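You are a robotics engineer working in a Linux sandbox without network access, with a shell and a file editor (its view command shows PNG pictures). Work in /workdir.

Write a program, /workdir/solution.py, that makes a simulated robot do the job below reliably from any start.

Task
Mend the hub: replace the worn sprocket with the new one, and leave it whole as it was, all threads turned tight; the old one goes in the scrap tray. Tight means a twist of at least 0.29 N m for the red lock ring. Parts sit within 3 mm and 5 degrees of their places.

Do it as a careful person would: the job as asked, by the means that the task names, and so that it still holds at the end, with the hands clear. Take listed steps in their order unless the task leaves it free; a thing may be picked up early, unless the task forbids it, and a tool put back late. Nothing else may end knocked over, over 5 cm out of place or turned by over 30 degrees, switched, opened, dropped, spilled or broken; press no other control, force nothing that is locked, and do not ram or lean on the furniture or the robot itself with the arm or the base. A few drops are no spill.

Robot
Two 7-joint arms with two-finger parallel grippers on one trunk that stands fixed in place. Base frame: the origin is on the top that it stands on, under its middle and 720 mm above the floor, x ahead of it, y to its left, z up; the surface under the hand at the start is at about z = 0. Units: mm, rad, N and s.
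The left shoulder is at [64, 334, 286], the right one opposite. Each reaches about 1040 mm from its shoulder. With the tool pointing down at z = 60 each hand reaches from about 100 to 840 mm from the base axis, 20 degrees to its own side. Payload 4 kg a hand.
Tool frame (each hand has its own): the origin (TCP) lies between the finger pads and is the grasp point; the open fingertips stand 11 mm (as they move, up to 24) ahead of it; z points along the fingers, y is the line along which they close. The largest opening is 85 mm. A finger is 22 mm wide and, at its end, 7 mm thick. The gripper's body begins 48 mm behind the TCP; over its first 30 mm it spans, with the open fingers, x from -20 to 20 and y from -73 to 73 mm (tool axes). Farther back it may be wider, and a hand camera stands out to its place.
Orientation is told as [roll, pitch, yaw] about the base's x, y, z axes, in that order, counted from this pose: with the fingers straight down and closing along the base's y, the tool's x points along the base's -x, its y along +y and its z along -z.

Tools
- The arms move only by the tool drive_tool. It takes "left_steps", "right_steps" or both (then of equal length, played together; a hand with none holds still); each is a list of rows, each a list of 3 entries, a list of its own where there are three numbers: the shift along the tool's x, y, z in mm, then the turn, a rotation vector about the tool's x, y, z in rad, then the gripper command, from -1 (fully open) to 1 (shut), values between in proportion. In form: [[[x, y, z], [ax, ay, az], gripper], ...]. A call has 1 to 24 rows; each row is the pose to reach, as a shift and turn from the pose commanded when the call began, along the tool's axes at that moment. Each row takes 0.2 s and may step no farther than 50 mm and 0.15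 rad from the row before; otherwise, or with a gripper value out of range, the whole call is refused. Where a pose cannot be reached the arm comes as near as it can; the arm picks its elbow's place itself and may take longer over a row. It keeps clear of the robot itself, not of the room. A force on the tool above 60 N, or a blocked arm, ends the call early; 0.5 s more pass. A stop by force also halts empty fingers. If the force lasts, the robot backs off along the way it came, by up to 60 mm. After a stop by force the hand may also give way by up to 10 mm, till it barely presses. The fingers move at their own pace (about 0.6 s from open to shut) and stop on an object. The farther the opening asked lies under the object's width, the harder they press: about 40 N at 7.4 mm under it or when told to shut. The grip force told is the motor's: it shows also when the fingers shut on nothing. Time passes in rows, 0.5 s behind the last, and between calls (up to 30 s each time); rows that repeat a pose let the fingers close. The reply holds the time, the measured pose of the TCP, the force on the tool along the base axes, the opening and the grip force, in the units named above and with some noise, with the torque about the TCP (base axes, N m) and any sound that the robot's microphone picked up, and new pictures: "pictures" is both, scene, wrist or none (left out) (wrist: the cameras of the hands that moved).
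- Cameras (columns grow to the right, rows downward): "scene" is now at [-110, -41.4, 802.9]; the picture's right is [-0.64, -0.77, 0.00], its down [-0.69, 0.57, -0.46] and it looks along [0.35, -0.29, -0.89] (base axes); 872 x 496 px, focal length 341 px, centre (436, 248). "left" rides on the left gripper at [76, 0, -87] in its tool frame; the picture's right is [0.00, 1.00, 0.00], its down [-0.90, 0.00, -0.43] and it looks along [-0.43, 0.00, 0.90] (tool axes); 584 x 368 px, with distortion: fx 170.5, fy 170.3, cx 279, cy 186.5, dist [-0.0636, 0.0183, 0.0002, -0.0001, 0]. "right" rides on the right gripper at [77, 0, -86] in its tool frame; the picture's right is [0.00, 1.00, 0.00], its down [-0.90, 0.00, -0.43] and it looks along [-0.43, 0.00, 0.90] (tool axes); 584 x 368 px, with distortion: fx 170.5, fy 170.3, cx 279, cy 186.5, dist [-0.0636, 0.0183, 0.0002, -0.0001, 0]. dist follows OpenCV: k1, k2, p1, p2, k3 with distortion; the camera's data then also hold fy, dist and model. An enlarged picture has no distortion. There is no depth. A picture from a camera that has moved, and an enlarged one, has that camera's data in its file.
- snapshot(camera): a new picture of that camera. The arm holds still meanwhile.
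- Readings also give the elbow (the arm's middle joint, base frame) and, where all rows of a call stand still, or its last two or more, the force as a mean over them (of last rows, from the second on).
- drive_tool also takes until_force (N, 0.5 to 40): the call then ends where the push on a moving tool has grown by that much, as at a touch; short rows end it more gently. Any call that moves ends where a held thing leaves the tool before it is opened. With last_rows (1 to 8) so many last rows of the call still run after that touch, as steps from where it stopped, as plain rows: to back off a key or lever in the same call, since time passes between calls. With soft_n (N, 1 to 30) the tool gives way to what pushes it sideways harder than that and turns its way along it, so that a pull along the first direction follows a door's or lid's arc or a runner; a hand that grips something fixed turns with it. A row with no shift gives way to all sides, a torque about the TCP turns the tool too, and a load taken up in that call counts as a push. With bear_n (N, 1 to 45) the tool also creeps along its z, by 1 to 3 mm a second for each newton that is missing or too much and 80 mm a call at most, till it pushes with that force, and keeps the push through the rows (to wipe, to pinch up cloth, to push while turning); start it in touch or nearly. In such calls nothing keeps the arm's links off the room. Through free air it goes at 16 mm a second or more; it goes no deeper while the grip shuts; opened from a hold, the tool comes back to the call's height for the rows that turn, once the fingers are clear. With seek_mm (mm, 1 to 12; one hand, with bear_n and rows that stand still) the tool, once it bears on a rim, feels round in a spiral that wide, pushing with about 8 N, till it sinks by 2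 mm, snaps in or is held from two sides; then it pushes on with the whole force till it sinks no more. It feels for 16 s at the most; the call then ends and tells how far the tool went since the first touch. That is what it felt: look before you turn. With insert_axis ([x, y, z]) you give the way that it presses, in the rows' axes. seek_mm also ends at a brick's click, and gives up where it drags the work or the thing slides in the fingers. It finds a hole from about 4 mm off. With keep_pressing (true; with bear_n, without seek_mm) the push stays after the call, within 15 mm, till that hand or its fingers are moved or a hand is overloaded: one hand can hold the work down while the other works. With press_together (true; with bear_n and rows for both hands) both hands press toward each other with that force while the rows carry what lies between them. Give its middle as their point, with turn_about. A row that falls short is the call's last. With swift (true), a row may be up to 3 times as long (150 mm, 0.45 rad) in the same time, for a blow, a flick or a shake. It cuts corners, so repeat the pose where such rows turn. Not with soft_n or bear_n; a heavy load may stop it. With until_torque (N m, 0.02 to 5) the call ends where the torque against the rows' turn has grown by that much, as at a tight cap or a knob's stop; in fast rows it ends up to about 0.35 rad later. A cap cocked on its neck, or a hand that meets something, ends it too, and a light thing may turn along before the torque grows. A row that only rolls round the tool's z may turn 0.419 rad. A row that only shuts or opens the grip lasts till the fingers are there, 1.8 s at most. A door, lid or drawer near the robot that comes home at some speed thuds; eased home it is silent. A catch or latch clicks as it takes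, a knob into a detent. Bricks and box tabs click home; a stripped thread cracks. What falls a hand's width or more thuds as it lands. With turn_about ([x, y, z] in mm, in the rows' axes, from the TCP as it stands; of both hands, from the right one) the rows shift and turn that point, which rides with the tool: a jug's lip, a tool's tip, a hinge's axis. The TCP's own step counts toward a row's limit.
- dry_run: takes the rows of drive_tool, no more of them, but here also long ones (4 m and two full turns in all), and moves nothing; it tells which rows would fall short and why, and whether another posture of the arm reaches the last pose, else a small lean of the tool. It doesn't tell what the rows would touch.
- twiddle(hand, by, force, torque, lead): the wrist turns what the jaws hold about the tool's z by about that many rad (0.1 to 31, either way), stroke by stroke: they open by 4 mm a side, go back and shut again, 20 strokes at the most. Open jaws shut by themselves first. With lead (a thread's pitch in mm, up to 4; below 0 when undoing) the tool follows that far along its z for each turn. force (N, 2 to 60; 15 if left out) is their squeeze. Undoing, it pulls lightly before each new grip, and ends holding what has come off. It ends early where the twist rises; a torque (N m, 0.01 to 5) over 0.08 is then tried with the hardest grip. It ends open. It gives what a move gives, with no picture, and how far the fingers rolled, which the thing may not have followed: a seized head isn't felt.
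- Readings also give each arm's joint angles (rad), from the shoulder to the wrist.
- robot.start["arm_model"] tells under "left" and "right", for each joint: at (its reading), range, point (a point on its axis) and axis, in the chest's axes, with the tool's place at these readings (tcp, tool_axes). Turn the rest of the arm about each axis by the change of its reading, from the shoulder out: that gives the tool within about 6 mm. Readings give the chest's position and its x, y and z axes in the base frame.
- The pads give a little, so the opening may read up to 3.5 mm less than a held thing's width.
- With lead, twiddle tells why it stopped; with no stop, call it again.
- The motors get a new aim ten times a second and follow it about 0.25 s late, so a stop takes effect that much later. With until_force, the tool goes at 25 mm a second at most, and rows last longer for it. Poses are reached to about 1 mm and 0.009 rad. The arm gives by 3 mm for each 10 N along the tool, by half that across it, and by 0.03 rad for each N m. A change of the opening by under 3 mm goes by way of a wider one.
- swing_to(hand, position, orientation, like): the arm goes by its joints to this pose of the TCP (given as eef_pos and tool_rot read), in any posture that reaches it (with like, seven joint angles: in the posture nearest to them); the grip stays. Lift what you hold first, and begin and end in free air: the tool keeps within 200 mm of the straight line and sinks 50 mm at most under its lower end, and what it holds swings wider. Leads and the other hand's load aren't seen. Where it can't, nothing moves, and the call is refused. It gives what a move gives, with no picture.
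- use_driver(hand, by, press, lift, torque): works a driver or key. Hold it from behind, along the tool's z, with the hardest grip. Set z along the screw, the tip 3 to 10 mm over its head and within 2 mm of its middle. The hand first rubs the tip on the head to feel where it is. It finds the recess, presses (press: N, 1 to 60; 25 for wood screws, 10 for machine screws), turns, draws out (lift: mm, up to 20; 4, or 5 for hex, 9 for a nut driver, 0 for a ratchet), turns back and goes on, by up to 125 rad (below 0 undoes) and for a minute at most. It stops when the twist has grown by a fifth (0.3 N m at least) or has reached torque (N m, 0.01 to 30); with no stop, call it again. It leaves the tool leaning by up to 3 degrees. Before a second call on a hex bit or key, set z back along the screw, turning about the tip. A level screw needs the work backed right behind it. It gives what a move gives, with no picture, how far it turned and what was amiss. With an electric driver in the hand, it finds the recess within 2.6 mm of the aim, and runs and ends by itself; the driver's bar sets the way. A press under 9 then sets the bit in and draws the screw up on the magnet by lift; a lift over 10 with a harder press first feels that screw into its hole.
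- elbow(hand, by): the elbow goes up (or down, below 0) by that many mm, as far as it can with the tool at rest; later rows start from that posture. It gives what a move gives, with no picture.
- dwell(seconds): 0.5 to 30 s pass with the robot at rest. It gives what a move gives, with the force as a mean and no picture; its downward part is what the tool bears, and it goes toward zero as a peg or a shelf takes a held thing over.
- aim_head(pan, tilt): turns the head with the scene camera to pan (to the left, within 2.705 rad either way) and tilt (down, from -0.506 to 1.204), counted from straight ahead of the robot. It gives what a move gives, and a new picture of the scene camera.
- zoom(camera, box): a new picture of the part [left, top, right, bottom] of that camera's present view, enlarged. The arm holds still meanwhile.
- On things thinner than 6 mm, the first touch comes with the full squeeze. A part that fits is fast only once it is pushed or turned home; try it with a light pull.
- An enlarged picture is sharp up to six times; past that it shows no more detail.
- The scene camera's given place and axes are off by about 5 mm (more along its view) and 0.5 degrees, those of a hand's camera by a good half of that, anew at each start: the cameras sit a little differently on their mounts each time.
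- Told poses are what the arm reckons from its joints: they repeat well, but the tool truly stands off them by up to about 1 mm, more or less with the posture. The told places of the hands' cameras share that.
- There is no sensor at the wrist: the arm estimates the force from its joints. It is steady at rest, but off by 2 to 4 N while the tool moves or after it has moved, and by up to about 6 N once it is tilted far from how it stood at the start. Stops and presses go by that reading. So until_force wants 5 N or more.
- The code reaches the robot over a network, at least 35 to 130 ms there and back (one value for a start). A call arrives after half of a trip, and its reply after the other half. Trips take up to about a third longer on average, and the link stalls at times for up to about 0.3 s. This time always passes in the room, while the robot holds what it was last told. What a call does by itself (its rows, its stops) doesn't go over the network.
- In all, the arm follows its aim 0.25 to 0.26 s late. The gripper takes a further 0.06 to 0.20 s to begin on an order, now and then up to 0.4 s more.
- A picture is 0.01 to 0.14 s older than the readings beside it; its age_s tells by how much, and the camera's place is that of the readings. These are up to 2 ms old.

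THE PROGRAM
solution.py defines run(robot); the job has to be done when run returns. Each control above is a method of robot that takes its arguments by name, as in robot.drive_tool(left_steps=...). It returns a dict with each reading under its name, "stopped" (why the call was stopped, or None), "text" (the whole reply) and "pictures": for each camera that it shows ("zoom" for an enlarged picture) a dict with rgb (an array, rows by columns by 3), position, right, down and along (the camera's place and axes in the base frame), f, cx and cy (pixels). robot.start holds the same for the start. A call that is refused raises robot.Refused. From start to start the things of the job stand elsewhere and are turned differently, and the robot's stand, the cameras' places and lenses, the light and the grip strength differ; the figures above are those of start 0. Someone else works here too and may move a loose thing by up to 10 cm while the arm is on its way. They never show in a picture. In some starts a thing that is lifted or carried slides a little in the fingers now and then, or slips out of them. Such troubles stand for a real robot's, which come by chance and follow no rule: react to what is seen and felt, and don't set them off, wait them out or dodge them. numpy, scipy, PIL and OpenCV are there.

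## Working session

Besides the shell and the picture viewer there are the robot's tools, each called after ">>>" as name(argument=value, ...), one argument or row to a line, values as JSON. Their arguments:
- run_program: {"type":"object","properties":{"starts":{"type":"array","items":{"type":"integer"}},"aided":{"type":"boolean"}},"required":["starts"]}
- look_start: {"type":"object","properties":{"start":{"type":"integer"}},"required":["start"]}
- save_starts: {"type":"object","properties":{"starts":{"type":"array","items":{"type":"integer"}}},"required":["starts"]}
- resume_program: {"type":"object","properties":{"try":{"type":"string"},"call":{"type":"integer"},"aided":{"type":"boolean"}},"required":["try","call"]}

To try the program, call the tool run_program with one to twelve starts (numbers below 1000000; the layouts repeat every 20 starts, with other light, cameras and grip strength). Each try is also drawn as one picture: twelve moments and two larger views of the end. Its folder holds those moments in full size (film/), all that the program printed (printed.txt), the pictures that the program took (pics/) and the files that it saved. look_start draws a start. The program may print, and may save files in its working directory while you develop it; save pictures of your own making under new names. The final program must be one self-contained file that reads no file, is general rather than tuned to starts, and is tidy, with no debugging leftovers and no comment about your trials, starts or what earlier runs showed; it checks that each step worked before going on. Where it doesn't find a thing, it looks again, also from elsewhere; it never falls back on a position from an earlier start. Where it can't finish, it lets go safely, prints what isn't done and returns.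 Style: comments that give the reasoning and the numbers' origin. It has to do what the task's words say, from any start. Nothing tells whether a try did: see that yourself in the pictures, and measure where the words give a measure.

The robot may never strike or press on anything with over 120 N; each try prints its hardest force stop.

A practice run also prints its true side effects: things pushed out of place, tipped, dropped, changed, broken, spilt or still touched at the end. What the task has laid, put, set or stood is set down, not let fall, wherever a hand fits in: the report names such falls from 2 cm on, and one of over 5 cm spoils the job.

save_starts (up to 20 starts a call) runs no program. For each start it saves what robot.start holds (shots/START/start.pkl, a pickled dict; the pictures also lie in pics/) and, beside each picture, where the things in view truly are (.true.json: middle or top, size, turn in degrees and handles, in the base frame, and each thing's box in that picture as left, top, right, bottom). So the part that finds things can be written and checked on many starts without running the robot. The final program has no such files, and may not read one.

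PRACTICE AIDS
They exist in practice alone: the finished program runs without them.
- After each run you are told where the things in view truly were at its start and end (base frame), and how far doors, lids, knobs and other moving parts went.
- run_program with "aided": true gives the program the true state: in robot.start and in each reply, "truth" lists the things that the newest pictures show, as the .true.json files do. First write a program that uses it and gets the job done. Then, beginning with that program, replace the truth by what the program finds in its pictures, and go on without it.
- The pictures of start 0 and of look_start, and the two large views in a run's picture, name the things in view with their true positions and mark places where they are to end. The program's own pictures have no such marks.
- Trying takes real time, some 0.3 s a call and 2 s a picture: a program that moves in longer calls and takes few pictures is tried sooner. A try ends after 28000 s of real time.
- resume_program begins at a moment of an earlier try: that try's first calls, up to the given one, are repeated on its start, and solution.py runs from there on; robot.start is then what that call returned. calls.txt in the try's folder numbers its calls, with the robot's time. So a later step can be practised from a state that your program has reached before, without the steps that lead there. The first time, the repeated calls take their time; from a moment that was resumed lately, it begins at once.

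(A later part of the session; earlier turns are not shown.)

>>> run_program(
  starts=[21,22,23,24,25,26,27,30,31,35,36,38],
)

```text
start 21: the program ran to its end; ended at 525 s after 316 calls; force stops 0; side effects: none; picture: runs/025_start21/film.png
truly, at the start (base frame, mm): new sprocket middle [789.0, 250.0, 21.0], turned -158.0 degrees; black chain guard middle [600.0, 140.0, 67.0], turned 180.0 degrees; red lock ring middle [600.0, 140.0, 79.0], turned 180.0 degrees; worn sprocket middle [600.0, 140.0, 60.0], turned 180.0 degrees; scrap tray top [370.0, 110.0, 4.0], turned 180.0 degrees; leaflet middle [564.0, -268.0, 133.0], turned -169.0 degrees; scrap tray middle [370.0, 110.0, 13.0], turned 180.0 degrees
truly, at the end (base frame, mm): new sprocket middle [600.0, 140.0, 60.0], turned -180.0 degrees; black chain guard middle [600.0, 140.0, 67.0], turned 180.0 degrees; red lock ring middle [600.0, 140.0, 79.0], turned -140.0 degrees; worn sprocket middle [368.0, 107.0, 6.0], turned 160.0 degrees; scrap tray top [370.0, 110.0, 4.0], turned 180.0 degrees
DROP lock ring [575. 331.  30.]
trouble at 112 s: the held thing left the tool
DROP chain guard [622. 125. 107.]
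trouble at 146 s: the held thing left the tool
DROP new sprocket [748. 225.  57.]
trouble at 256 s: the held thing left the tool
DROP chain guard [837.  -8.  36.]
trouble at 320 s: the held thing left the tool
DROP lock ring [596. 174. 114.]
trouble at 376 s: the held thing left the tool
The hub is mended; its lock ring bore a twist of 0.76 N m.
time 525

start 22: the program ran to its end; ended at 466 s after 266 calls; force stops 0; side effects: none; picture: runs/025_start22/film.png
truly, at the start (base frame, mm): new sprocket middle [190.0, 85.0, 21.0], turned -77.0 degrees; black chain guard middle [210.0, -150.0, 67.0], turned -90.0 degrees; red lock ring middle [210.0, -150.0, 79.0], turned -90.0 degrees; worn sprocket middle [210.0, -150.0, 60.0], turned -90.0 degrees; scrap tray top [240.0, -380.0, 4.0], turned -90.0 degrees; leaflet middle [598.0, -260.0, 133.0], turned -74.0 degrees; scrap tray middle [240.0, -380.0, 13.0], turned -90.0 degrees
truly, at the end (base frame, mm): new sprocket middle [210.0, -150.0, 60.0], turned 150.0 degrees; black chain guard middle [210.0, -150.0, 67.0], turned -90.0 degrees; red lock ring middle [12.0, -147.0, 8.0], turned -14.0 degrees; worn sprocket middle [244.0, -378.0, 6.0], turned -20.0 degrees; scrap tray top [240.0, -380.0, 4.0], turned -90.0 degrees
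DROP lock ring [374. 155.  55.]
trouble at 120 s: the held thing left the tool
DROP chain guard [293. -60. 107.]
trouble at 194 s: the held thing left the tool
DROP new sprocket [ 208. -130.  101.]
trouble at 313 s: the held thing left the tool
trouble at 431 s: stopped in row 9 (left hand): the held thing left the tool; the commanded pose is now the measured one
trouble at 438 s: no hand gets at the lock ring
trouble at 442 s: no hand gets at the lock ring
trouble at 444 s: no hand gets at the lock ring
trouble at 447 s: no hand gets at the lock ring
trouble at 450 s: no hand gets at the lock ring
trouble at 453 s: no hand gets at the lock ring
Stopped: no hand gets at the lock ring. Not done: screw the lock ring on tight.
time 466

start 23: the program ran to its end; ended at 129 s after 88 calls; force stops 0; side effects: none; picture: runs/025_start23/film.png
truly, at the start (base frame, mm): new sprocket middle [341.0, 149.0, 21.0], turned -63.0 degrees; black chain guard middle [210.0, 50.0, 67.0], turned -90.0 degrees; red lock ring middle [210.0, 50.0, 79.0], turned -90.0 degrees; worn sprocket middle [210.0, 50.0, 60.0], turned -90.0 degrees; scrap tray top [240.0, -180.0, 4.0], turned -90.0 degrees; sprocket rest middle [341.0, 149.0, 10.0], turned -63.0 degrees; leaflet middle [616.0, -10.0, 133.0], turned -77.0 degrees; scrap tray middle [240.0, -180.0, 13.0], turned -90.0 degrees
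truly, at the end (base frame, mm): new sprocket middle [341.0, 149.0, 21.0], turned -63.0 degrees; black chain guard middle [210.0, 50.0, 67.0], turned -90.0 degrees; red lock ring middle [165.0, 79.0, 79.0], turned -15.0 degrees; worn sprocket middle [210.0, 50.0, 60.0], turned -90.0 degrees; scrap tray top [240.0, -180.0, 4.0], turned -90.0 degrees
DROP lock ring [166.  80. 114.]
trouble at 103 s: the held thing left the tool
trouble at 108 s: no hand gets at the lock ring
trouble at 111 s: no hand gets at the lock ring
trouble at 114 s: no hand gets at the lock ring
trouble at 116 s: no hand gets at the lock ring
trouble at 119 s: no hand gets at the lock ring
trouble at 122 s: no hand gets at the lock ring
Stopped: no hand gets at the lock ring. Not done: bring the lock ring to the bench; bring the chain guard to the bench; bring the worn sprocket to the tray; bring the new sprocket to the hub; bring the chain guard to the hub; screw the lock ring on tight.
time 129

start 24: the program ran to its end; ended at 812 s after 437 calls; force stops 0; side effects: none; picture: runs/025_start24/film.png
truly, at the start (base frame, mm): new sprocket middle [347.0, 142.0, 21.0], turned -93.0 degrees; black chain guard middle [260.0, 0.0, 67.0], turned -90.0 degrees; red lock ring middle [260.0, 0.0, 79.0], turned -90.0 degrees; worn sprocket middle [260.0, 0.0, 60.0], turned -90.0 degrees; scrap tray top [290.0, -230.0, 4.0], turned -90.0 degrees; leaflet middle [552.0, 122.0, 133.0], turned -93.0 degrees; sprocket rest middle [347.0, 142.0, 10.0], turned -93.0 degrees; scrap tray middle [290.0, -230.0, 13.0], turned -90.0 degrees
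truly, at the end (base frame, mm): new sprocket middle [260.0, 0.0, 60.0], turned -150.0 degrees; black chain guard middle [260.0, 0.0, 67.0], turned -90.0 degrees; red lock ring middle [260.0, 0.0, 79.0], turned -125.0 degrees; worn sprocket middle [295.0, -237.0, 6.0], turned -100.0 degrees; scrap tray top [293.0, -258.0, 4.0], turned -89.0 degrees
DROP chain guard [276. 184.  75.]
trouble at 178 s: the held thing left the tool
DROP worn sprocket [264. -41. 101.]
trouble at 261 s: the held thing left the tool
trouble at 342 s: stopped in row 13 (right hand): the held thing left the tool; the commanded pose is now the measured one
trouble at 357 s: the fingers missed the worn sprocket
trouble at 384 s: stopped in row 14 (right hand): the held thing left the tool; the commanded pose is now the measured one
DROP new sprocket [284.  39. 102.]
trouble at 472 s: the held thing left the tool
DROP chain guard [119. 161.  63.]
trouble at 579 s: the held thing left the tool
DROP lock ring [242. -13. 115.]
trouble at 664 s: the held thing left the tool
The hub is mended; its lock ring bore a twist of 0.77 N m.
time 812

start 25: the program ran to its end; ended at 637 s after 390 calls; force stops 0; side effects: none; picture: runs/025_start25/film.png
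truly, at the start (base frame, mm): new sprocket middle [374.0, 547.0, 21.0], turned -156.0 degrees; black chain guard middle [290.0, 347.0, 67.0], turned -135.0 degrees; red lock ring middle [290.0, 347.0, 79.0], turned -135.0 degrees; worn sprocket middle [290.0, 347.0, 60.0], turned -135.0 degrees; scrap tray top [148.0, 163.0, 4.0], turned -135.0 degrees; sprocket rest middle [374.0, 547.0, 10.0], turned -156.0 degrees; leaflet middle [539.0, 255.0, 133.0], turned -134.0 degrees; scrap tray middle [148.0, 163.0, 13.0], turned -135.0 degrees
truly, at the end (base frame, mm): new sprocket middle [290.0, 346.0, 60.0], turned 105.0 degrees; black chain guard middle [290.0, 347.0, 67.0], turned -135.0 degrees; red lock ring middle [290.0, 347.0, 79.0], turned -100.0 degrees; worn sprocket middle [150.0, 161.0, 6.0], turned -140.0 degrees; scrap tray top [149.0, 163.0, 4.0], turned -135.0 degrees
DROP chain guard [317. 374. 107.]
trouble at 135 s: the held thing left the tool
DROP worn sprocket [197. 228.  71.]
trouble at 262 s: the held thing left the tool
DROP new sprocket [335. 457. 102.]
trouble at 346 s: the held thing left the tool
DROP chain guard [561. 625.  49.]
trouble at 407 s: the held thing left the tool
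DROP lock ring [382. 557.  55.]
trouble at 472 s: the held thing left the tool
trouble at 490 s: the lock ring cannot be brought to the hub in this grip
The hub is mended; its lock ring bore a twist of 0.79 N m.
time 637

start 26: the program crashed; ended at 1504 s after 1272 calls; force stops 0; side effects: sp ring is still touched; picture: runs/025_start26/film.png
truly, at the start (base frame, mm): new sprocket middle [842.0, 30.0, 21.0], turned 164.0 degrees; black chain guard middle [600.0, 140.0, 67.0], turned 180.0 degrees; red lock ring middle [600.0, 140.0, 79.0], turned 180.0 degrees; worn sprocket middle [600.0, 140.0, 60.0], turned 180.0 degrees; scrap tray top [370.0, 110.0, 4.0], turned 180.0 degrees; leaflet middle [680.0, -265.0, 133.0], turned -169.0 degrees; scrap tray middle [370.0, 110.0, 13.0], turned 180.0 degrees
truly, at the end (base frame, mm): new sprocket middle [600.0, 140.0, 60.0], turned 180.0 degrees; black chain guard middle [600.0, 140.0, 67.0], turned 180.0 degrees; red lock ring middle [600.0, 139.0, 81.0], turned 138.0 degrees; worn sprocket middle [359.0, 108.0, 6.0], turned 20.0 degrees; scrap tray top [363.0, 110.0, 4.0], turned -179.0 degrees; scrap tray middle [363.0, 110.0, 13.0], turned -179.0 degrees; sprocket rest middle [841.0, 30.0, 10.0], turned 164.0 degrees; leaflet middle [680.0, -265.0, 133.0], turned -169.0 degrees
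DROP lock ring [519. 313.  35.]
trouble at 120 s: the held thing left the tool
DROP worn sprocket [538. 129. 102.]
trouble at 176 s: the held thing left the tool
DROP lock ring [564. 219. 115.]
trouble at 342 s: the held thing left the tool
trouble at 381 s: the lock ring does not lie right at the hub
trouble at 882 s: the lock ring does not go tight on its seat
trouble at 919 s: the lock ring does not lie right at the hub
Traceback (most recent call last):
  File "solution.py", line 1283, in run
    job.insist(*steps[0][1:])
    ~~~~~~~~~~^^^^^^^^^^^^^^^
  File "solution.py", line 1259, in insist
    return step(*arguments)
  File "solution.py", line 1223, in fit_ring
    self.move(RING, "bench")
    ~~~~~~~~~^^^^^^^^^^^^^^^
  File "solution.py", line 1326, in move
    return _move(self, part, place)
  File "solution.py", line 1116, in move
    self.take(part, place)
    ~~~~~~~~~^^^^^^^^^^^^^
  File "solution.py", line 997, in take
    self.unscrew()
    ~~~~~~~~~~~~^^
  File "solution.py", line 1171, in unscrew
    self.roll(-STROKE, pitch=PITCH)
    ~~~~~~~~~^^^^^^^^^^^^^^^^^^^^^^
  File "solution.py", line 766, in roll
    self.play(np.outer(np.arange(1, count + 1) * angle / count, [0, 0, pitch / (2 * math.pi), 0, 0, 1]))
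    ~~~~~~~~~^^^^^^^^^^^^^^^^^^^^^^^^^^^^^^^^^^^^^^^^^^^^^^^^^^^^^^^^^^^^^^^^^^^^^^^^^^^^^^^^^^^^^^^^^^^
  File "solution.py", line 1338, in play
    return _play(self, moves, **options)
  File "solution.py", line 742, in play
    stop = self.call("drive_tool", **self.rows(moves), **options)["stopped"]
           ~~~~~~~~~^^^^^^^^^^^^^^^^^^^^^^^^^^^^^^^^^^^^^^^^^^^^^
  File "solution.py", line 723, in call
    trace(self, control, arguments, reply)  #DBG
    ~~~~~^^^^^^^^^^^^^^^^^^^^^^^^^^^^^^^^^
  File "solution.py", line 1314, in trace
    if self.state['time'] > LIMIT: raise RuntimeError('watchdog')
                                   ^^^^^^^^^^^^^^^^^^^^^^^^^^^^^^
RuntimeError: watchdog

start 27: the program ran to its end; ended at 675 s after 381 calls; force stops 0; side effects: none; picture: runs/025_start27/film.png
truly, at the start (base frame, mm): new sprocket middle [729.0, 106.0, 21.0], turned 160.0 degrees; black chain guard middle [500.0, 90.0, 67.0], turned 180.0 degrees; red lock ring middle [500.0, 90.0, 79.0], turned 180.0 degrees; worn sprocket middle [500.0, 90.0, 60.0], turned 180.0 degrees; scrap tray top [270.0, 60.0, 4.0], turned 180.0 degrees; leaflet middle [548.0, -189.0, 133.0], turned -169.0 degrees; scrap tray middle [270.0, 60.0, 13.0], turned 180.0 degrees
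truly, at the end (base frame, mm): new sprocket middle [500.0, 89.0, 60.0], turned 180.0 degrees; black chain guard middle [500.0, 90.0, 67.0], turned -180.0 degrees; red lock ring middle [500.0, 90.0, 79.0], turned -124.0 degrees; worn sprocket middle [273.0, 62.0, 6.0], turned -180.0 degrees; scrap tray top [270.0, 60.0, 4.0], turned 180.0 degrees
DROP lock ring [601. 282.  40.]
trouble at 108 s: the held thing left the tool
DROP chain guard [419. 245. 106.]
trouble at 144 s: the held thing left the tool
trouble at 251 s: stopped in row 9 (right hand): the held thing left the tool; the commanded pose is now the measured one
trouble at 301 s: stopped in row 9 (left hand): the held thing left the tool; the commanded pose is now the measured one
trouble at 356 s: stopped in row 16 (left hand): the held thing left the tool; the commanded pose is now the measured one
DROP chain guard [444. 195. 107.]
trouble at 414 s: the held thing left the tool
DROP lock ring [564. 213.  85.]
trouble at 535 s: the held thing left the tool
The hub is mended; its lock ring bore a twist of 0.75 N m.
time 675

start 30: the program ran to its end; ended at 560 s after 339 calls; force stops 0; side effects: none; picture: runs/025_start30/film.png
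truly, at the start (base frame, mm): new sprocket middle [801.0, 177.0, 21.0], turned 148.0 degrees; black chain guard middle [550.0, 140.0, 67.0], turned -180.0 degrees; red lock ring middle [550.0, 140.0, 79.0], turned -180.0 degrees; worn sprocket middle [550.0, 140.0, 60.0], turned -180.0 degrees; scrap tray top [320.0, 110.0, 4.0], turned -180.0 degrees; scrap tray middle [320.0, 110.0, 13.0], turned -180.0 degrees; leaflet middle [677.0, -246.0, 133.0], turned 161.0 degrees
truly, at the end (base frame, mm): new sprocket middle [550.0, 140.0, 60.0], turned -180.0 degrees; black chain guard middle [550.0, 140.0, 67.0], turned -180.0 degrees; red lock ring middle [550.0, 140.0, 79.0], turned -139.0 degrees; worn sprocket middle [322.0, 111.0, 6.0], turned 120.0 degrees; scrap tray top [320.0, 110.0, 4.0], turned 180.0 degrees
DROP lock ring [655. 343.  38.]
trouble at 122 s: the held thing left the tool
DROP chain guard [488. 268. 107.]
trouble at 158 s: the held thing left the tool
DROP worn sprocket [551. 144.  87.]
trouble at 222 s: the arm falls short of a pose
trouble at 353 s: the lock ring is not in sight
trouble at 369 s: the lock ring is not in sight
DROP lock ring [558. 158. 114.]
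trouble at 399 s: the held thing left the tool
The hub is mended; its lock ring bore a twist of 0.72 N m.
time 560

start 31: the program ran to its end; ended at 272 s after 160 calls; force stops 0; side effects: none; picture: runs/025_start31/film.png
truly, at the start (base frame, mm): new sprocket middle [773.0, 43.0, 21.0], turned -151.0 degrees; black chain guard middle [600.0, 90.0, 67.0], turned -180.0 degrees; red lock ring middle [600.0, 90.0, 79.0], turned -180.0 degrees; worn sprocket middle [600.0, 90.0, 60.0], turned -180.0 degrees; scrap tray top [370.0, 60.0, 4.0], turned -180.0 degrees; leaflet middle [556.0, -303.0, 133.0], turned -172.0 degrees; scrap tray middle [370.0, 60.0, 13.0], turned -180.0 degrees
truly, at the end (base frame, mm): new sprocket middle [773.0, 43.0, 21.0], turned -151.0 degrees; black chain guard middle [808.0, 275.0, 5.0], turned -180.0 degrees; red lock ring middle [549.0, 275.0, 8.0], turned -112.0 degrees; worn sprocket middle [480.0, 81.0, 24.0], turned 156.0 degrees; scrap tray top [365.0, 60.0, 4.0], turned -180.0 degrees
DROP lock ring [549. 275.  41.]
trouble at 122 s: the held thing left the tool
DROP worn sprocket [558.  85. 103.]
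trouble at 192 s: the held thing left the tool
trouble at 238 s: the arm falls short of a pose
trouble at 254 s: the left hand has no clear way
trouble at 259 s: the left hand has no clear way
trouble at 269 s: the left hand has no clear way
Stopped: the left hand has no clear way. Not done: bring the worn sprocket to the tray; bring the new sprocket to the hub; bring the chain guard to the hub; screw the lock ring on tight.
time 271

start 35: the program ran to its end; ended at 527 s after 306 calls; force stops 0; side effects: none; picture: runs/025_start35/film.png
truly, at the start (base frame, mm): new sprocket middle [332.0, 159.0, 21.0], turned -77.0 degrees; black chain guard middle [260.0, -100.0, 67.0], turned -90.0 degrees; red lock ring middle [260.0, -100.0, 79.0], turned -90.0 degrees; worn sprocket middle [260.0, -100.0, 60.0], turned -90.0 degrees; scrap tray top [290.0, -330.0, 4.0], turned -90.0 degrees; leaflet middle [599.0, -163.0, 133.0], turned -85.0 degrees; scrap tray middle [290.0, -330.0, 13.0], turned -90.0 degrees; sprocket rest middle [332.0, 159.0, 10.0], turned -77.0 degrees
truly, at the end (base frame, mm): new sprocket middle [260.0, -100.0, 60.0], turned -90.0 degrees; black chain guard middle [260.0, -100.0, 67.0], turned -90.0 degrees; red lock ring middle [260.0, -100.0, 79.0], turned -70.0 degrees; worn sprocket middle [290.0, -328.0, 6.0], turned -100.0 degrees; scrap tray top [290.0, -330.0, 4.0], turned -90.0 degrees
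DROP lock ring [ 200. -112.  115.]
trouble at 113 s: the held thing left the tool
DROP chain guard [ 260. -100.  103.]
trouble at 178 s: the held thing left the tool
DROP chain guard [452. 269.  48.]
trouble at 328 s: the held thing left the tool
The hub is mended; its lock ring bore a twist of 0.71 N m.
time 527

start 36: the program ran to its end; ended at 667 s after 388 calls; force stops 0; side effects: none; picture: runs/025_start36/film.png
truly, at the start (base frame, mm): new sprocket middle [802.0, -28.0, 21.0], turned 164.0 degrees; black chain guard middle [600.0, 90.0, 67.0], turned 180.0 degrees; red lock ring middle [600.0, 90.0, 79.0], turned 180.0 degrees; worn sprocket middle [600.0, 90.0, 60.0], turned 180.0 degrees; scrap tray top [370.0, 60.0, 4.0], turned 180.0 degrees; leaflet middle [704.0, -285.0, 133.0], turned 173.0 degrees; scrap tray middle [370.0, 60.0, 13.0], turned 180.0 degrees
truly, at the end (base frame, mm): new sprocket middle [600.0, 89.0, 60.0], turned -180.0 degrees; black chain guard middle [600.0, 90.0, 67.0], turned 180.0 degrees; red lock ring middle [600.0, 90.0, 79.0], turned -127.0 degrees; worn sprocket middle [369.0, 64.0, 6.0], turned 140.0 degrees; scrap tray top [370.0, 60.0, 4.0], turned 180.0 degrees
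DROP lock ring [595. 104. 114.]
trouble at 118 s: the held thing left the tool
trouble at 178 s: stopped in row 8 (left hand): the held thing left the tool; the commanded pose is now the measured one
DROP chain guard [702. 175. 107.]
trouble at 216 s: the held thing left the tool
trouble at 244 s: stopped in row 24 (left hand): the held thing left the tool; the commanded pose is now the measured one
trouble at 328 s: the worn sprocket does not come free
DROP chain guard [ 327. -154.   49.]
trouble at 439 s: the held thing left the tool
DROP lock ring [589. 122. 114.]
trouble at 514 s: the held thing left the tool
The hub is mended; its lock ring bore a twist of 0.74 N m.
time 668

start 38: the program ran to its end; ended at 572 s after 337 calls; force stops 0; side effects: none; picture: runs/025_start38/film.png
truly, at the start (base frame, mm): new sprocket middle [147.0, 125.0, 21.0], turned -103.0 degrees; black chain guard middle [210.0, -50.0, 67.0], turned -90.0 degrees; red lock ring middle [210.0, -50.0, 79.0], turned -90.0 degrees; worn sprocket middle [210.0, -50.0, 60.0], turned -90.0 degrees; scrap tray top [240.0, -280.0, 4.0], turned -90.0 degrees; leaflet middle [546.0, -120.0, 133.0], turned -104.0 degrees; scrap tray middle [240.0, -280.0, 13.0], turned -90.0 degrees
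truly, at the end (base frame, mm): new sprocket middle [210.0, -50.0, 60.0], turned -31.0 degrees; black chain guard middle [210.0, -50.0, 67.0], turned -90.0 degrees; red lock ring middle [210.0, -50.0, 79.0], turned -3.0 degrees; worn sprocket middle [238.0, -278.0, 6.0], turned -160.0 degrees; scrap tray top [240.0, -280.0, 4.0], turned -90.0 degrees
DROP lock ring [205. -53. 114.]
trouble at 112 s: the held thing left the tool
DROP chain guard [329.  95.  81.]
trouble at 183 s: the held thing left the tool
trouble at 207 s: stopped in row 4 (left hand): the held thing left the tool; the commanded pose is now the measured one
DROP chain guard [294.  54. 107.]
trouble at 310 s: the held thing left the tool
DROP lock ring [212. -51.  97.]
trouble at 386 s: the held thing left the tool
The hub is mended; its lock ring bore a twist of 0.81 N m.
time 572
```

```bash
cd /workdir/runs/025_start22 && awk '/STEP screw/{c++} c==1' log.txt | head -60 | cut -c1-200; echo ======; cd ../025_start23; awk '/DROP/{c++} c==1' log.txt | head -30 | cut -c1-200
```

```text
STEP screw the lock ring on tight
take lock ring left [  13.5 -147.9   25. ] yaw -60.0 tilt [0. 0.] -0.5 1
travel [  13.49 -147.88  160.  ] 2 [ 1.35  0.59 -0.5   1.61  0.32  1.02 -0.9 ]
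   #225 410.4 drive 1 l [234.4, -136.2, 159.9] [-0.001, 0.529, 0.522] F [-0.2, 0.5, -0.9] Tz 0.01 w 83.2 0.0   
   #226 419.5 swing 0 l [13.0, -148.0, 159.7] [-0.003, 0.002, 2.094] F [-1.5, 1.6, -1.3] Tz 0.15 w 83.2 0.1 [ 1.37  0.6  -0.48  1.6   0.32  1.02 -0.89]  
   #227 420.3 drive 1 l [14.2, -147.6, 160.0] [0.002, -0.005, 2.094] F [-1.8, 1.5, -0.6] Tz 0.03 w 83.2 0.1   
   #228 421.5 drive 2 l [14.2, -147.6, 159.8] [0.002, -0.005, 2.094] F [-1.9, 1.4, -0.5] Tz 0.0 w 65.9 0.1   
   #229 zoom left
  fit lock ring [  12.5 -145.8    8.5] yaw 0.1 tilt [ 4.7 -9.4] share 0.40 rival 0.00
measure left lock ring [  12.5 -145.8    8.5] yaw 0.1 tilt [ 4.7 -9.4] 
   #230 423.0 drive 4 l [13.0, -146.9, 47.6] [-0.01, -0.187, 2.099] F [-1.7, 0.9, 1.4] Tz 0.01 w 65.9 0.0   
   #231 zoom left
  fit lock ring [  12.9 -147.2   15.2] yaw 0.4 tilt [ 0.1 -0.1] share 0.65 rival 0.00
measure left lock ring [  13.2 -147.8   16. ] yaw 0.4 tilt [0. 0.] 
   #232 424.8 drive 5 l [13.2, -147.2, 39.8] [0.005, -0.003, 2.107] F [-2.2, 1.9, 0.4] Tz 0.05 w 66.2 0.0   
   #233 426.4 drive 5 l [13.7, -147.3, 25.1] [0.005, -0.003, 2.107] F [-2.6, 0.7, 2.7] Tz 0.31 w 65.9 0.0   
   #234 428.3 drive 2 l [13.7, -147.4, 25.5] [0.004, -0.003, 2.107] F [-2.7, 1.2, 2.8] Tz 0.32 w 54.4 31.8   
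width lock ring 54.4
way hub [ 209.3 -150.7   93. ] yaw -0.1 tilt [0. 0.] 0.28580611411490625
   #236 430.8 drive 9 l [13.8, -147.5, 58.2] [0.005, -0.002, 2.108] F [-2.0, 1.4, 0.7] Tz 0.13 w 0.0 25.9 [ 1.42  0.75 -0.38  1.71  0.37  0.75 -0.95] stopped in row 9 (left hand): the held thing left 
TROUBLE stopped in row 9 (left hand): the held thing left the tool; the commanded pose is now the measured one
   #237 432.4 drive 2 l [13.8, -147.5, 58.3] [0.005, -0.002, 2.108] F [-2.1, 1.1, 0.9] Tz 0.16 w 79.2 0.0   
   #238 437.1 drive 11 l [14.3, -147.3, 160.5] [0.007, 0.0, 2.108] F [-0.5, -0.2, -1.1] Tz -0.02 w 79.2 0.0 [ 1.38  0.59 -0.44  1.61  0.28  1.   -0.87]  
   #239 437.9 drive 1 l [14.2, -147.1, 160.2] [0.006, -0.002, 2.109] F [-0.7, 0.1, -0.8] Tz -0.04 w 79.2 0.1   
   #240 zoom left
  fit lock ring [  14.3 -147.5   43.2] yaw -1.1 tilt [ 5.6 18.7] share 0.21 rival 0.00
   #241 snapshot left
   #242 zoom left
  fit lock ring [  12.4 -148.3   13.9] yaw 4.2 tilt [ 16.4 -22.2] share 0.43 rival 0.00
measure left lock ring [  12.4 -148.3   13.9] yaw 4.2 tilt [ 16.4 -22.2] 
TROUBLE no hand gets at the lock ring
   #243 439.9 drive 2 l [14.2, -147.1, 160.2] [0.006, -0.002, 2.109] F [-0.8, 0.0, -0.6] Tz 0.05 w 79.2 0.1   
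   #244 440.7 drive 1 l [14.2, -147.1, 160.2] [0.006, -0.002, 2.109] F [-0.8, -0.1, -0.5] Tz 0.06 w 79.2 0.1   
   #245 441.6 drive 1 l [14.2, -147.1, 160.2] [0.006, -0.002, 2.109] F [-0.8, 0.0, -0.5] Tz 0.03 w 79.2 0.0   
   #246 zoom left
  fit lock ring [  12.4 -148.5   14.3] yaw 8.0 tilt [ 17.2 -22.9] share 0.43 rival 0.00
measure left lock ring [  12.4 -148.5   14.3] yaw 8.0 tilt [ 17.2 -22.9] 
TROUBLE no hand gets at the lock ring
   #247 442.8 drive 2 l [14.2, -147.1, 160.2] [0.006, -0.002, 2.109] F [-0.8, -0.1, -0.4] Tz 0.05 w 79.2 0.0   
   #248 443.6 drive 1 l [14.2, -147.1, 160.2] [0.006, -0.002, 2.109] F [-0.9, -0.1, -0.5] Tz 0.06 w 79.2 0.1   
   #249 444.4 drive 1 l [14.2, -147.1, 160.2] [0.006, -0.002, 2.109] F [-0.9, 0.0, -0.5] Tz 0.05 w 79.2 0.1   
   #250 zoom left
  fit lock ring [  12.4 -148.5   14.1] yaw 7.5 tilt [ 16.1 -23.3] share 0.44 rival 0.00
measure left lock ring [  12.4 -148.5   14.1] yaw 7.5 tilt [ 16.1 -23.3] 
TROUBLE no hand gets at the lock ring
   #251 445.6 drive 2 l [14.2, -147.1, 160.2] [0.006, -0.002, 2.109] F [-0.7, 0.1, -0.4] Tz 0.08 w 79.2 0.1   
   #252 446.4 drive 1 l [14.2, -147.1, 160.2] [0.006, -0.002, 2.109] F [-0.8, 0.0, -0.5] Tz 0.05 w 79.2 0.1   
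   #253 447.3 drive 1 l [14.2, -147.1, 160.2] [0.006, -0.002, 2.109] F [-0.8, 0.1, -0.7] Tz 0.05 w 79.2 0.1   
   #254 zoom left
  fit lock ring [  12.2 -148.2   13.2] yaw 7.1 tilt [ 15.2 -22.1] share 0.46 rival 0.00
measure left lock ring [  12.2 -148.2   13.2] yaw 7.1 tilt [ 15.2 -22.1] 
TROUBLE no hand gets at the lock ring
   #255 448.5 drive 2 l [14.2, -147.1, 160.2] [0.006, -0.002, 2.109] F [-0.7, 0.2, -0.7] Tz 0.09 w 79.2 0.2   
   #256 449.3 drive 1 l [14.2, -147.1, 160.2] [0.006, -0.002, 2.109] F [-0.8, 0.1, -0.6] Tz 0.09 w 79.2 0.1   
   #257 450.1 drive 1 l [14.2, -147.1, 160.2] [0.006, -0.002, 2.109] F [-0.9, 0.0, -0.7] Tz 0.06 w 79.2 0.1   
   #258 zoom left
  fit lock ring [  12.4 -148.5   14.1] yaw 8.1 tilt [ 17.4 -22.4] share 0.44 rival 0.00
measure left lock ring [  12.4 -148.5   14.1] yaw 8.1 tilt [ 17.4 -22.4] 
TROUBLE no hand gets at the lock ring
   #259 451.4 drive 2 l [14.2, -147.1, 160.2] [0.006, -0.002, 2.109] F [-1.0, 0.1, -0.7] Tz 0.06 w 79.2 0.1   
======
DROP lock ring [165.8  79.6 113.8] yaw 5.3 tilt [-0.5 -0.2]
   #56 100.4 drive 2 r [163.8, 79.6, 124.7] [0.003, 0.0, 0.311] F [1.7, -1.7, 1.1] Tz -0.17 w 66.0 0.2   
   #58 103.2 drive 2 r [163.8, 79.6, 124.6] [0.003, 0.0, 0.311] F [1.0, -1.8, 1.1] Tz -0.14 w 0.0 22.4   
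TROUBLE the held thing left the tool
   #59 104.8 drive 2 r [163.8, 79.6, 124.5] [0.003, 0.0, 0.311] F [1.4, -2.1, 1.0] Tz -0.12 w 79.2 0.1   
   #60 106.8 drive 4 r [163.6, 79.1, 160.1] [0.005, 0.0, 0.311] F [0.4, -0.1, 0.5] Tz 0.14 w 79.2 0.0   
   #61 107.5 drive 1 r [163.5, 79.1, 159.9] [0.003, 0.0, 0.311] F [0.5, -0.6, 0.5] Tz 0.16 w 79.2 0.1   
   #62 zoom right
  fit lock ring [153.3  73.  103.2] yaw 4.6 tilt [ -6.7 -14.7] share 0.30 rival 0.00
   #63 snapshot right
   #64 zoom right
  fit lock ring [162.2  78.   87.9] yaw -2.5 tilt [-38.6 -11.8] share 0.38 rival 0.00
measure right lock ring [162.2  78.   87.9] yaw -2.5 tilt [-38.6 -11.8] 
TROUBLE no hand gets at the lock ring
   #65 109.5 drive 2 r [163.5, 79.1, 159.9] [0.003, 0.0, 0.311] F [0.5, -0.4, 0.3] Tz 0.2 w 79.2 0.0   
   #66 110.2 drive 1 r [163.5, 79.1, 159.9] [0.003, 0.0, 0.311] F [0.4, -0.5, 0.4] Tz 0.21 w 79.2 0.1   
   #67 111.0 drive 1 r [163.5, 79.1, 159.9] [0.003, 0.0, 0.311] F [0.2, -0.4, 0.2] Tz 0.24 w 79.2 0.0   
   #68 zoom right
  fit lock ring [163.   78.3  86.4] yaw -4.8 tilt [-37.9 -10.4] share 0.43 rival 0.00
measure right lock ring [163.   78.3  86.4] yaw -4.8 tilt [-37.9 -10.4] 
TROUBLE no hand gets at the lock ring
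   #69 112.2 drive 2 r [163.5, 79.1, 159.9] [0.003, 0.0, 0.311] F [0.1, -0.3, 0.1] Tz 0.22 w 79.2 0.2   
   #70 112.9 drive 1 r [163.5, 79.1, 159.9] [0.003, 0.0, 0.311] F [0.2, -0.2, 0.0] Tz 0.21 w 79.2 0.2   
   #71 113.7 drive 1 r [163.5, 79.1, 159.9] [0.003, 0.0, 0.311] F [0.0, -0.1, -0.2] Tz 0.18 w 79.2 0.0   
   #72 zoom right
  fit lock ring [163.   78.3  86.4] yaw -4.8 tilt [-37.8 -10.7] share 0.42 rival 0.00
measure right lock ring [163.   78.3  86.4] yaw -4.8 tilt [-37.8 -10.7] 
TROUBLE no hand gets at the lock ring
   #73 114.8 drive 2 r [163.5, 79.1, 159.9] [0.003, 0.0, 0.311] F [0.0, -0.1, -0.4] Tz 0.18 w 79.2 0.1   
   #74 115.6 drive 1 r [163.5, 79.1, 159.9] [0.003, 0.0, 0.311] F [0.0, 0.1, -0.1] Tz 0.16 w 79.2 0.1   
```

```bash
cd /workdir/runs/025_start31 && awk '/DROP worn/{c++} c==1' log.txt | head -90 | cut -c1-220
```

```text
DROP worn sprocket [557.8  85.3 102.5] yaw -6.9 tilt [-0.3  0.3]
   #102 189.4 drive 2 l [541.7, 62.9, 117.8] [0.007, 0.555, -2.208] F [0.3, 0.7, -1.1] Tz 0.03 w 79.6 0.0   
   #104 192.4 drive 2 l [541.7, 63.0, 117.7] [0.007, 0.555, -2.208] F [0.0, 1.3, -1.6] Tz 0.01 w 0.0 22.2   
TROUBLE the held thing left the tool
   #105 194.0 drive 2 l [541.7, 63.0, 117.7] [0.007, 0.555, -2.208] F [-0.3, 0.9, -1.5] Tz 0.0 w 79.2 0.1   
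   #106 196.2 drive 5 l [541.8, 63.1, 160.2] [0.007, 0.555, -2.208] F [-0.7, 0.9, -1.2] Tz -0.09 w 79.2 0.0   
   #107 197.0 drive 1 l [541.7, 63.3, 159.7] [0.007, 0.555, -2.208] F [-1.4, 1.8, -0.5] Tz -0.17 w 79.2 0.1   
   #108 zoom left
  fit worn sprocket [561.3  62.1 112.1] yaw 32.2 tilt [11.5 13. ] share 0.19 rival 0.18
   #109 snapshot left
   #110 zoom left
  fit worn sprocket [528.8  79.8  46.1] yaw 56.9 tilt [-32.9  -6.7] share 0.95 rival 0.34
measure left worn sprocket [528.8  79.8  46.1] yaw 56.9 tilt [-32.9  -6.7] 
take worn sprocket left [542.5  72.7  73.2] yaw 173.7 tilt [ 5.2 11.4] -0.5 -1
travel [542.53  72.72 360.  ] 2 [ 0.35  0.76 -0.5   1.33 -2.56 -1.25 -0.86]
   #111 205.1 drive 6 l [540.9, 63.1, 359.6] [0.007, 0.553, -2.21] F [0.2, 3.3, -2.7] Tz 0.01 w 79.2 0.2   
   #112 209.1 swing 0 l [600.3, -300.9, 514.1] [1.145, -0.413, -2.477] F [1.2, 1.2, -0.3] Tz -0.32 w 79.2 0.0 [ 0.68  0.62 -0.14  0.96 -0.53  0.48 -1.35]  
   #113 213.2 swing 0 l [796.6, -72.5, 623.6] [1.388, -1.19, -1.565] F [2.6, 1.8, 0.6] Tz -0.16 w 79.2 0.1 [ 0.54  0.64 -0.32  0.9  -1.57 -0.64 -1.01]  
   #114 217.3 swing 0 l [542.2, 73.1, 360.6] [0.211, -0.073, -0.107] F [-0.6, -0.1, -0.6] Tz -0.01 w 79.2 0.1 [ 0.39  0.66 -0.55  0.84 -2.6  -1.78 -0.66]  
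   #115 219.2 drive 6 l [541.4, 72.3, 159.3] [0.209, -0.064, -0.113] F [-1.5, 1.5, 0.7] Tz 0.06 w 79.2 0.0   
   #116 220.2 drive 2 l [541.9, 72.3, 159.4] [0.206, -0.066, -0.113] F [-1.1, 2.1, 0.5] Tz 0.07 w 79.2 0.0   
   #117 zoom left
  fit worn sprocket [528.   79.4  47.2] yaw -13.4 tilt [-32.8  -4.6] share 0.78 rival 0.37
measure left worn sprocket [528.   79.4  47.2] yaw -13.4 tilt [-32.8  -4.6] 
   #118 221.4 drive 2 l [541.4, 72.0, 104.5] [0.178, -0.066, -0.135] F [-0.5, -3.0, -1.5] Tz -0.02 w 79.2 0.0   
   #119 zoom left
  fit worn sprocket [526.8  80.1  46.7] yaw -13.6 tilt [-33.2  -4.5] share 0.80 rival 0.36
measure left worn sprocket [526.8  80.1  46.7] yaw -13.6 tilt [-33.2  -4.5] 
   #120 222.8 drive 2 l [539.4, 72.9, 81.0] [0.176, -0.075, -0.133] F [-0.9, 0.8, -1.6] Tz -0.04 w 79.2 0.1   
   #121 223.8 drive 2 l [539.7, 72.5, 73.0] [0.175, -0.075, -0.133] F [-1.1, 0.1, 1.0] Tz 0.1 w 79.2 0.0   
   #122 225.7 drive 2 l [539.3, 73.1, 73.7] [0.173, -0.075, -0.133] F [-1.7, 0.8, -1.2] Tz 0.02 w 68.0 30.8   
width worn sprocket 68.0
way tray [369.6  61.2   8. ] yaw 180.0 tilt [0. 0.] 1.2197899288787377
   #124 231.2 drive 24 l [546.3, 72.6, 96.1] [0.094, 0.249, -0.173] F [0.4, 1.4, -2.4] Tz 0.04 w 68.0 30.4 [ 0.26  1.04 -0.58  1.02 -2.67 -1.47 -0.59]  
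   #125 236.1 drive 21 l [551.8, 72.4, 116.1] [-0.009, 0.529, -0.246] F [-0.6, -0.9, -5.8] Tz -0.1 w 68.0 30.3 [ 0.31  1.28 -0.61  0.47 -2.74 -1.97 -0.36]  
   #126 zoom left
  fit worn sprocket [526.2  79.1  95.8] yaw -13.7 tilt [-7.2  2.2] share 0.78 rival 0.33
load worn sprocket [526.2  79.1  95.8] yaw -13.7 tilt [-7.2  2.2] slid [ 0.07 -0.17 -5.19 -0.33 -7.76  0.1 ] 
   #127 238.0 drive 24 l [544.9, 69.5, 116.8] [-0.004, 0.573, -0.347] F [-0.1, 1.2, -3.5] Tz 0.04 w 68.0 30.2 [ 0.43  1.29 -0.19  0.37 -3.05 -2.05 -0.17]  
TROUBLE the arm falls short of a pose
   #128 241.0 drive 24 l [544.6, 69.6, 89.7] [-0.003, 0.575, -0.345] F [-1.0, -0.6, -0.7] Tz 0.11 w 68.0 30.4 [ 0.38  1.34 -0.51  0.4  -2.78 -2.   -0.24] stopped in row 10 (left hand): the force on the tool changed by as
   #129 242.2 drive 2 l [544.6, 69.7, 89.6] [-0.002, 0.575, -0.345] F [-1.0, -1.1, -1.5] Tz 0.07 w 79.6 0.1   
   #130 244.4 drive 8 l [543.3, 70.4, 126.2] [-0.005, 0.569, -0.348] F [-0.8, 1.6, -1.9] Tz 0.12 w 79.6 0.1   
   #131 245.2 drive 1 l [543.4, 70.5, 126.0] [-0.005, 0.569, -0.348] F [-0.8, 1.3, -2.5] Tz 0.12 w 79.6 0.1   
   #132 zoom left
  fit worn sprocket [526.9  73.9  67.8] yaw -14.3 tilt [-13.8   1.6] share 0.20 rival 0.17
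   #133 snapshot left
   #134 zoom left
  fit worn sprocket [480.1  82.   28.9] yaw 36.7 tilt [10.7 -0.7] share 0.94 rival 0.37
measure left worn sprocket [480.1  82.   28.9] yaw 36.7 tilt [10.7 -0.7] 
take worn sprocket left [461.2  65.7  47.5] yaw 32.9 tilt [13.5 17.5] 0.0 1
travel [461.18  65.69 360.  ] 2 [ 0.83  0.59  0.    1.62  0.46  1.04 -1.69]
   #135 252.1 drive 6 l [541.9, 71.2, 136.7] [-0.007, 0.566, -0.347] F [-0.9, -0.3, -0.8] Tz 0.01 w 79.6 0.0   
TRAVEL FAILED
travel [461.18  65.69 460.  ] 2 [ 0.83  0.59  0.    1.62  0.46  1.04 -1.69]
   #136 252.9 drive 7 l [540.5, 71.7, 146.2] [-0.007, 0.557, -0.347] F [-0.1, -0.7, -2.1] Tz -0.12 w 79.6 0.1   
TRAVEL FAILED
travel [461.18  65.69 460.  ] 3 [ 0.83  0.59  0.    1.62  0.46  1.04 -1.69]
   #137 253.7 drive 7 l [540.7, 71.6, 148.6] [-0.007, 0.555, -0.347] F [-0.1, -0.2, -1.4] Tz -0.1 w 79.6 0.0   
TRAVEL FAILED
TROUBLE the left hand has no clear way
   #138 254.7 drive 2 l [540.6, 71.7, 148.3] [-0.007, 0.557, -0.347] F [-0.4, -0.3, -1.0] Tz -0.1 w 79.6 0.1   
   #139 255.8 drive 2 l [539.6, 72.1, 154.9] [-0.007, 0.555, -0.347] F [0.0, 1.1, -2.2] Tz 0.14 w 79.6 0.0   
   #140 256.6 drive 1 l [539.5, 72.1, 154.6] [-0.007, 0.557, -0.347] F [-0.5, 0.8, -2.0] Tz 0.11 w 79.6 0.0   
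   #141 zoom left
  fit worn sprocket [480.6  82.1  28.8] yaw -24.2 tilt [10.7 -0.3] share 0.98 rival 0.35
measure left worn sprocket [480.6  82.1  28.8] yaw -24.2 tilt [10.7 -0.3] 
take worn sprocket left [461.6  65.8  47.4] yaw 33.1 tilt [13.5 17.2] 0.0 1
travel [461.64  65.84 360.  ] 2 [ 0.83  0.59  0.    1.63  0.45  1.04 -1.68]
   #142 257.7 drive 5 l [538.8, 72.9, 156.8] [-0.007, 0.555, -0.347] F [-0.6, 0.0, -1.4] Tz 0.03 w 79.6 0.0   
TRAVEL FAILED
travel [461.64  65.84 460.  ] 2 [ 0.83  0.59  0.    1.63  0.45  1.04 -1.68]
   #143 258.5 drive 7 l [538.8, 72.9, 157.4] [-0.007, 0.555, -0.347] F [-2.2, 0.1, -1.4] Tz -0.03 w 79.6 0.0   
TRAVEL FAILED
travel [461.64  65.84 460.  ] 3 [ 0.83  0.59  0.    1.63  0.45  1.04 -1.68]
   #144 259.4 drive 7 l [538.6, 72.9, 159.3] [-0.007, 0.555, -0.347] F [-0.8, -0.5, -2.5] Tz -0.01 w 79.6 0.0   
TRAVEL FAILED
TROUBLE the left hand has no clear way
   #145 260.4 drive 2 l [538.6, 73.0, 159.2] [-0.007, 0.555, -0.347] F [-0.5, -0.5, -2.3] Tz -0.03 w 79.6 0.2   
   #146 261.2 drive 1 l [538.4, 73.0, 160.2] [-0.007, 0.555, -0.347] F [-0.8, -0.5, -2.2] Tz -0.07 w 79.6 0.0   
   #147 262.0 drive 1 l [538.4, 73.1, 160.1] [-0.007, 0.555, -0.347] F [-1.1, -0.4, -2.1] Tz -0.05 w 79.6 0.0   
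   #148 zoom left
  fit worn sprocket [480.4  82.2  29. ] yaw -24.1 tilt [10.7 -0. ] share 0.99 rival 0.35
measure left worn sprocket [480.4  82.2  29. ] yaw -24.1 tilt [10.7 -0. ] 
take worn sprocket right [461.5  66.   47.8] yaw 33.3 tilt [13.4 17. ] -1.0 1
travel [312.29 278.79 476.7 ] 2 [ 1.91 -0.44  0.96  1.42  0.38  1.96  2.29]
   #149 263.3 drive 7 l [538.5, 73.0, 161.7] [-0.007, 0.555, -0.347] F [-1.3, -0.4, -1.0] Tz -0.12 w 79.6 0.1   
TRAVEL FAILED
travel [312.29 278.79 476.7 ] 3 [ 1.91 -0.44  0.96  1.42  0.38  1.96  2.29]
   #150 264.2 drive 7 l [537.9, 72.6, 163.1] [-0.007, 0.548, -0.348] F [-1.1, 0.2, -0.9] Tz -0.02 w 79.6 0.0   
```

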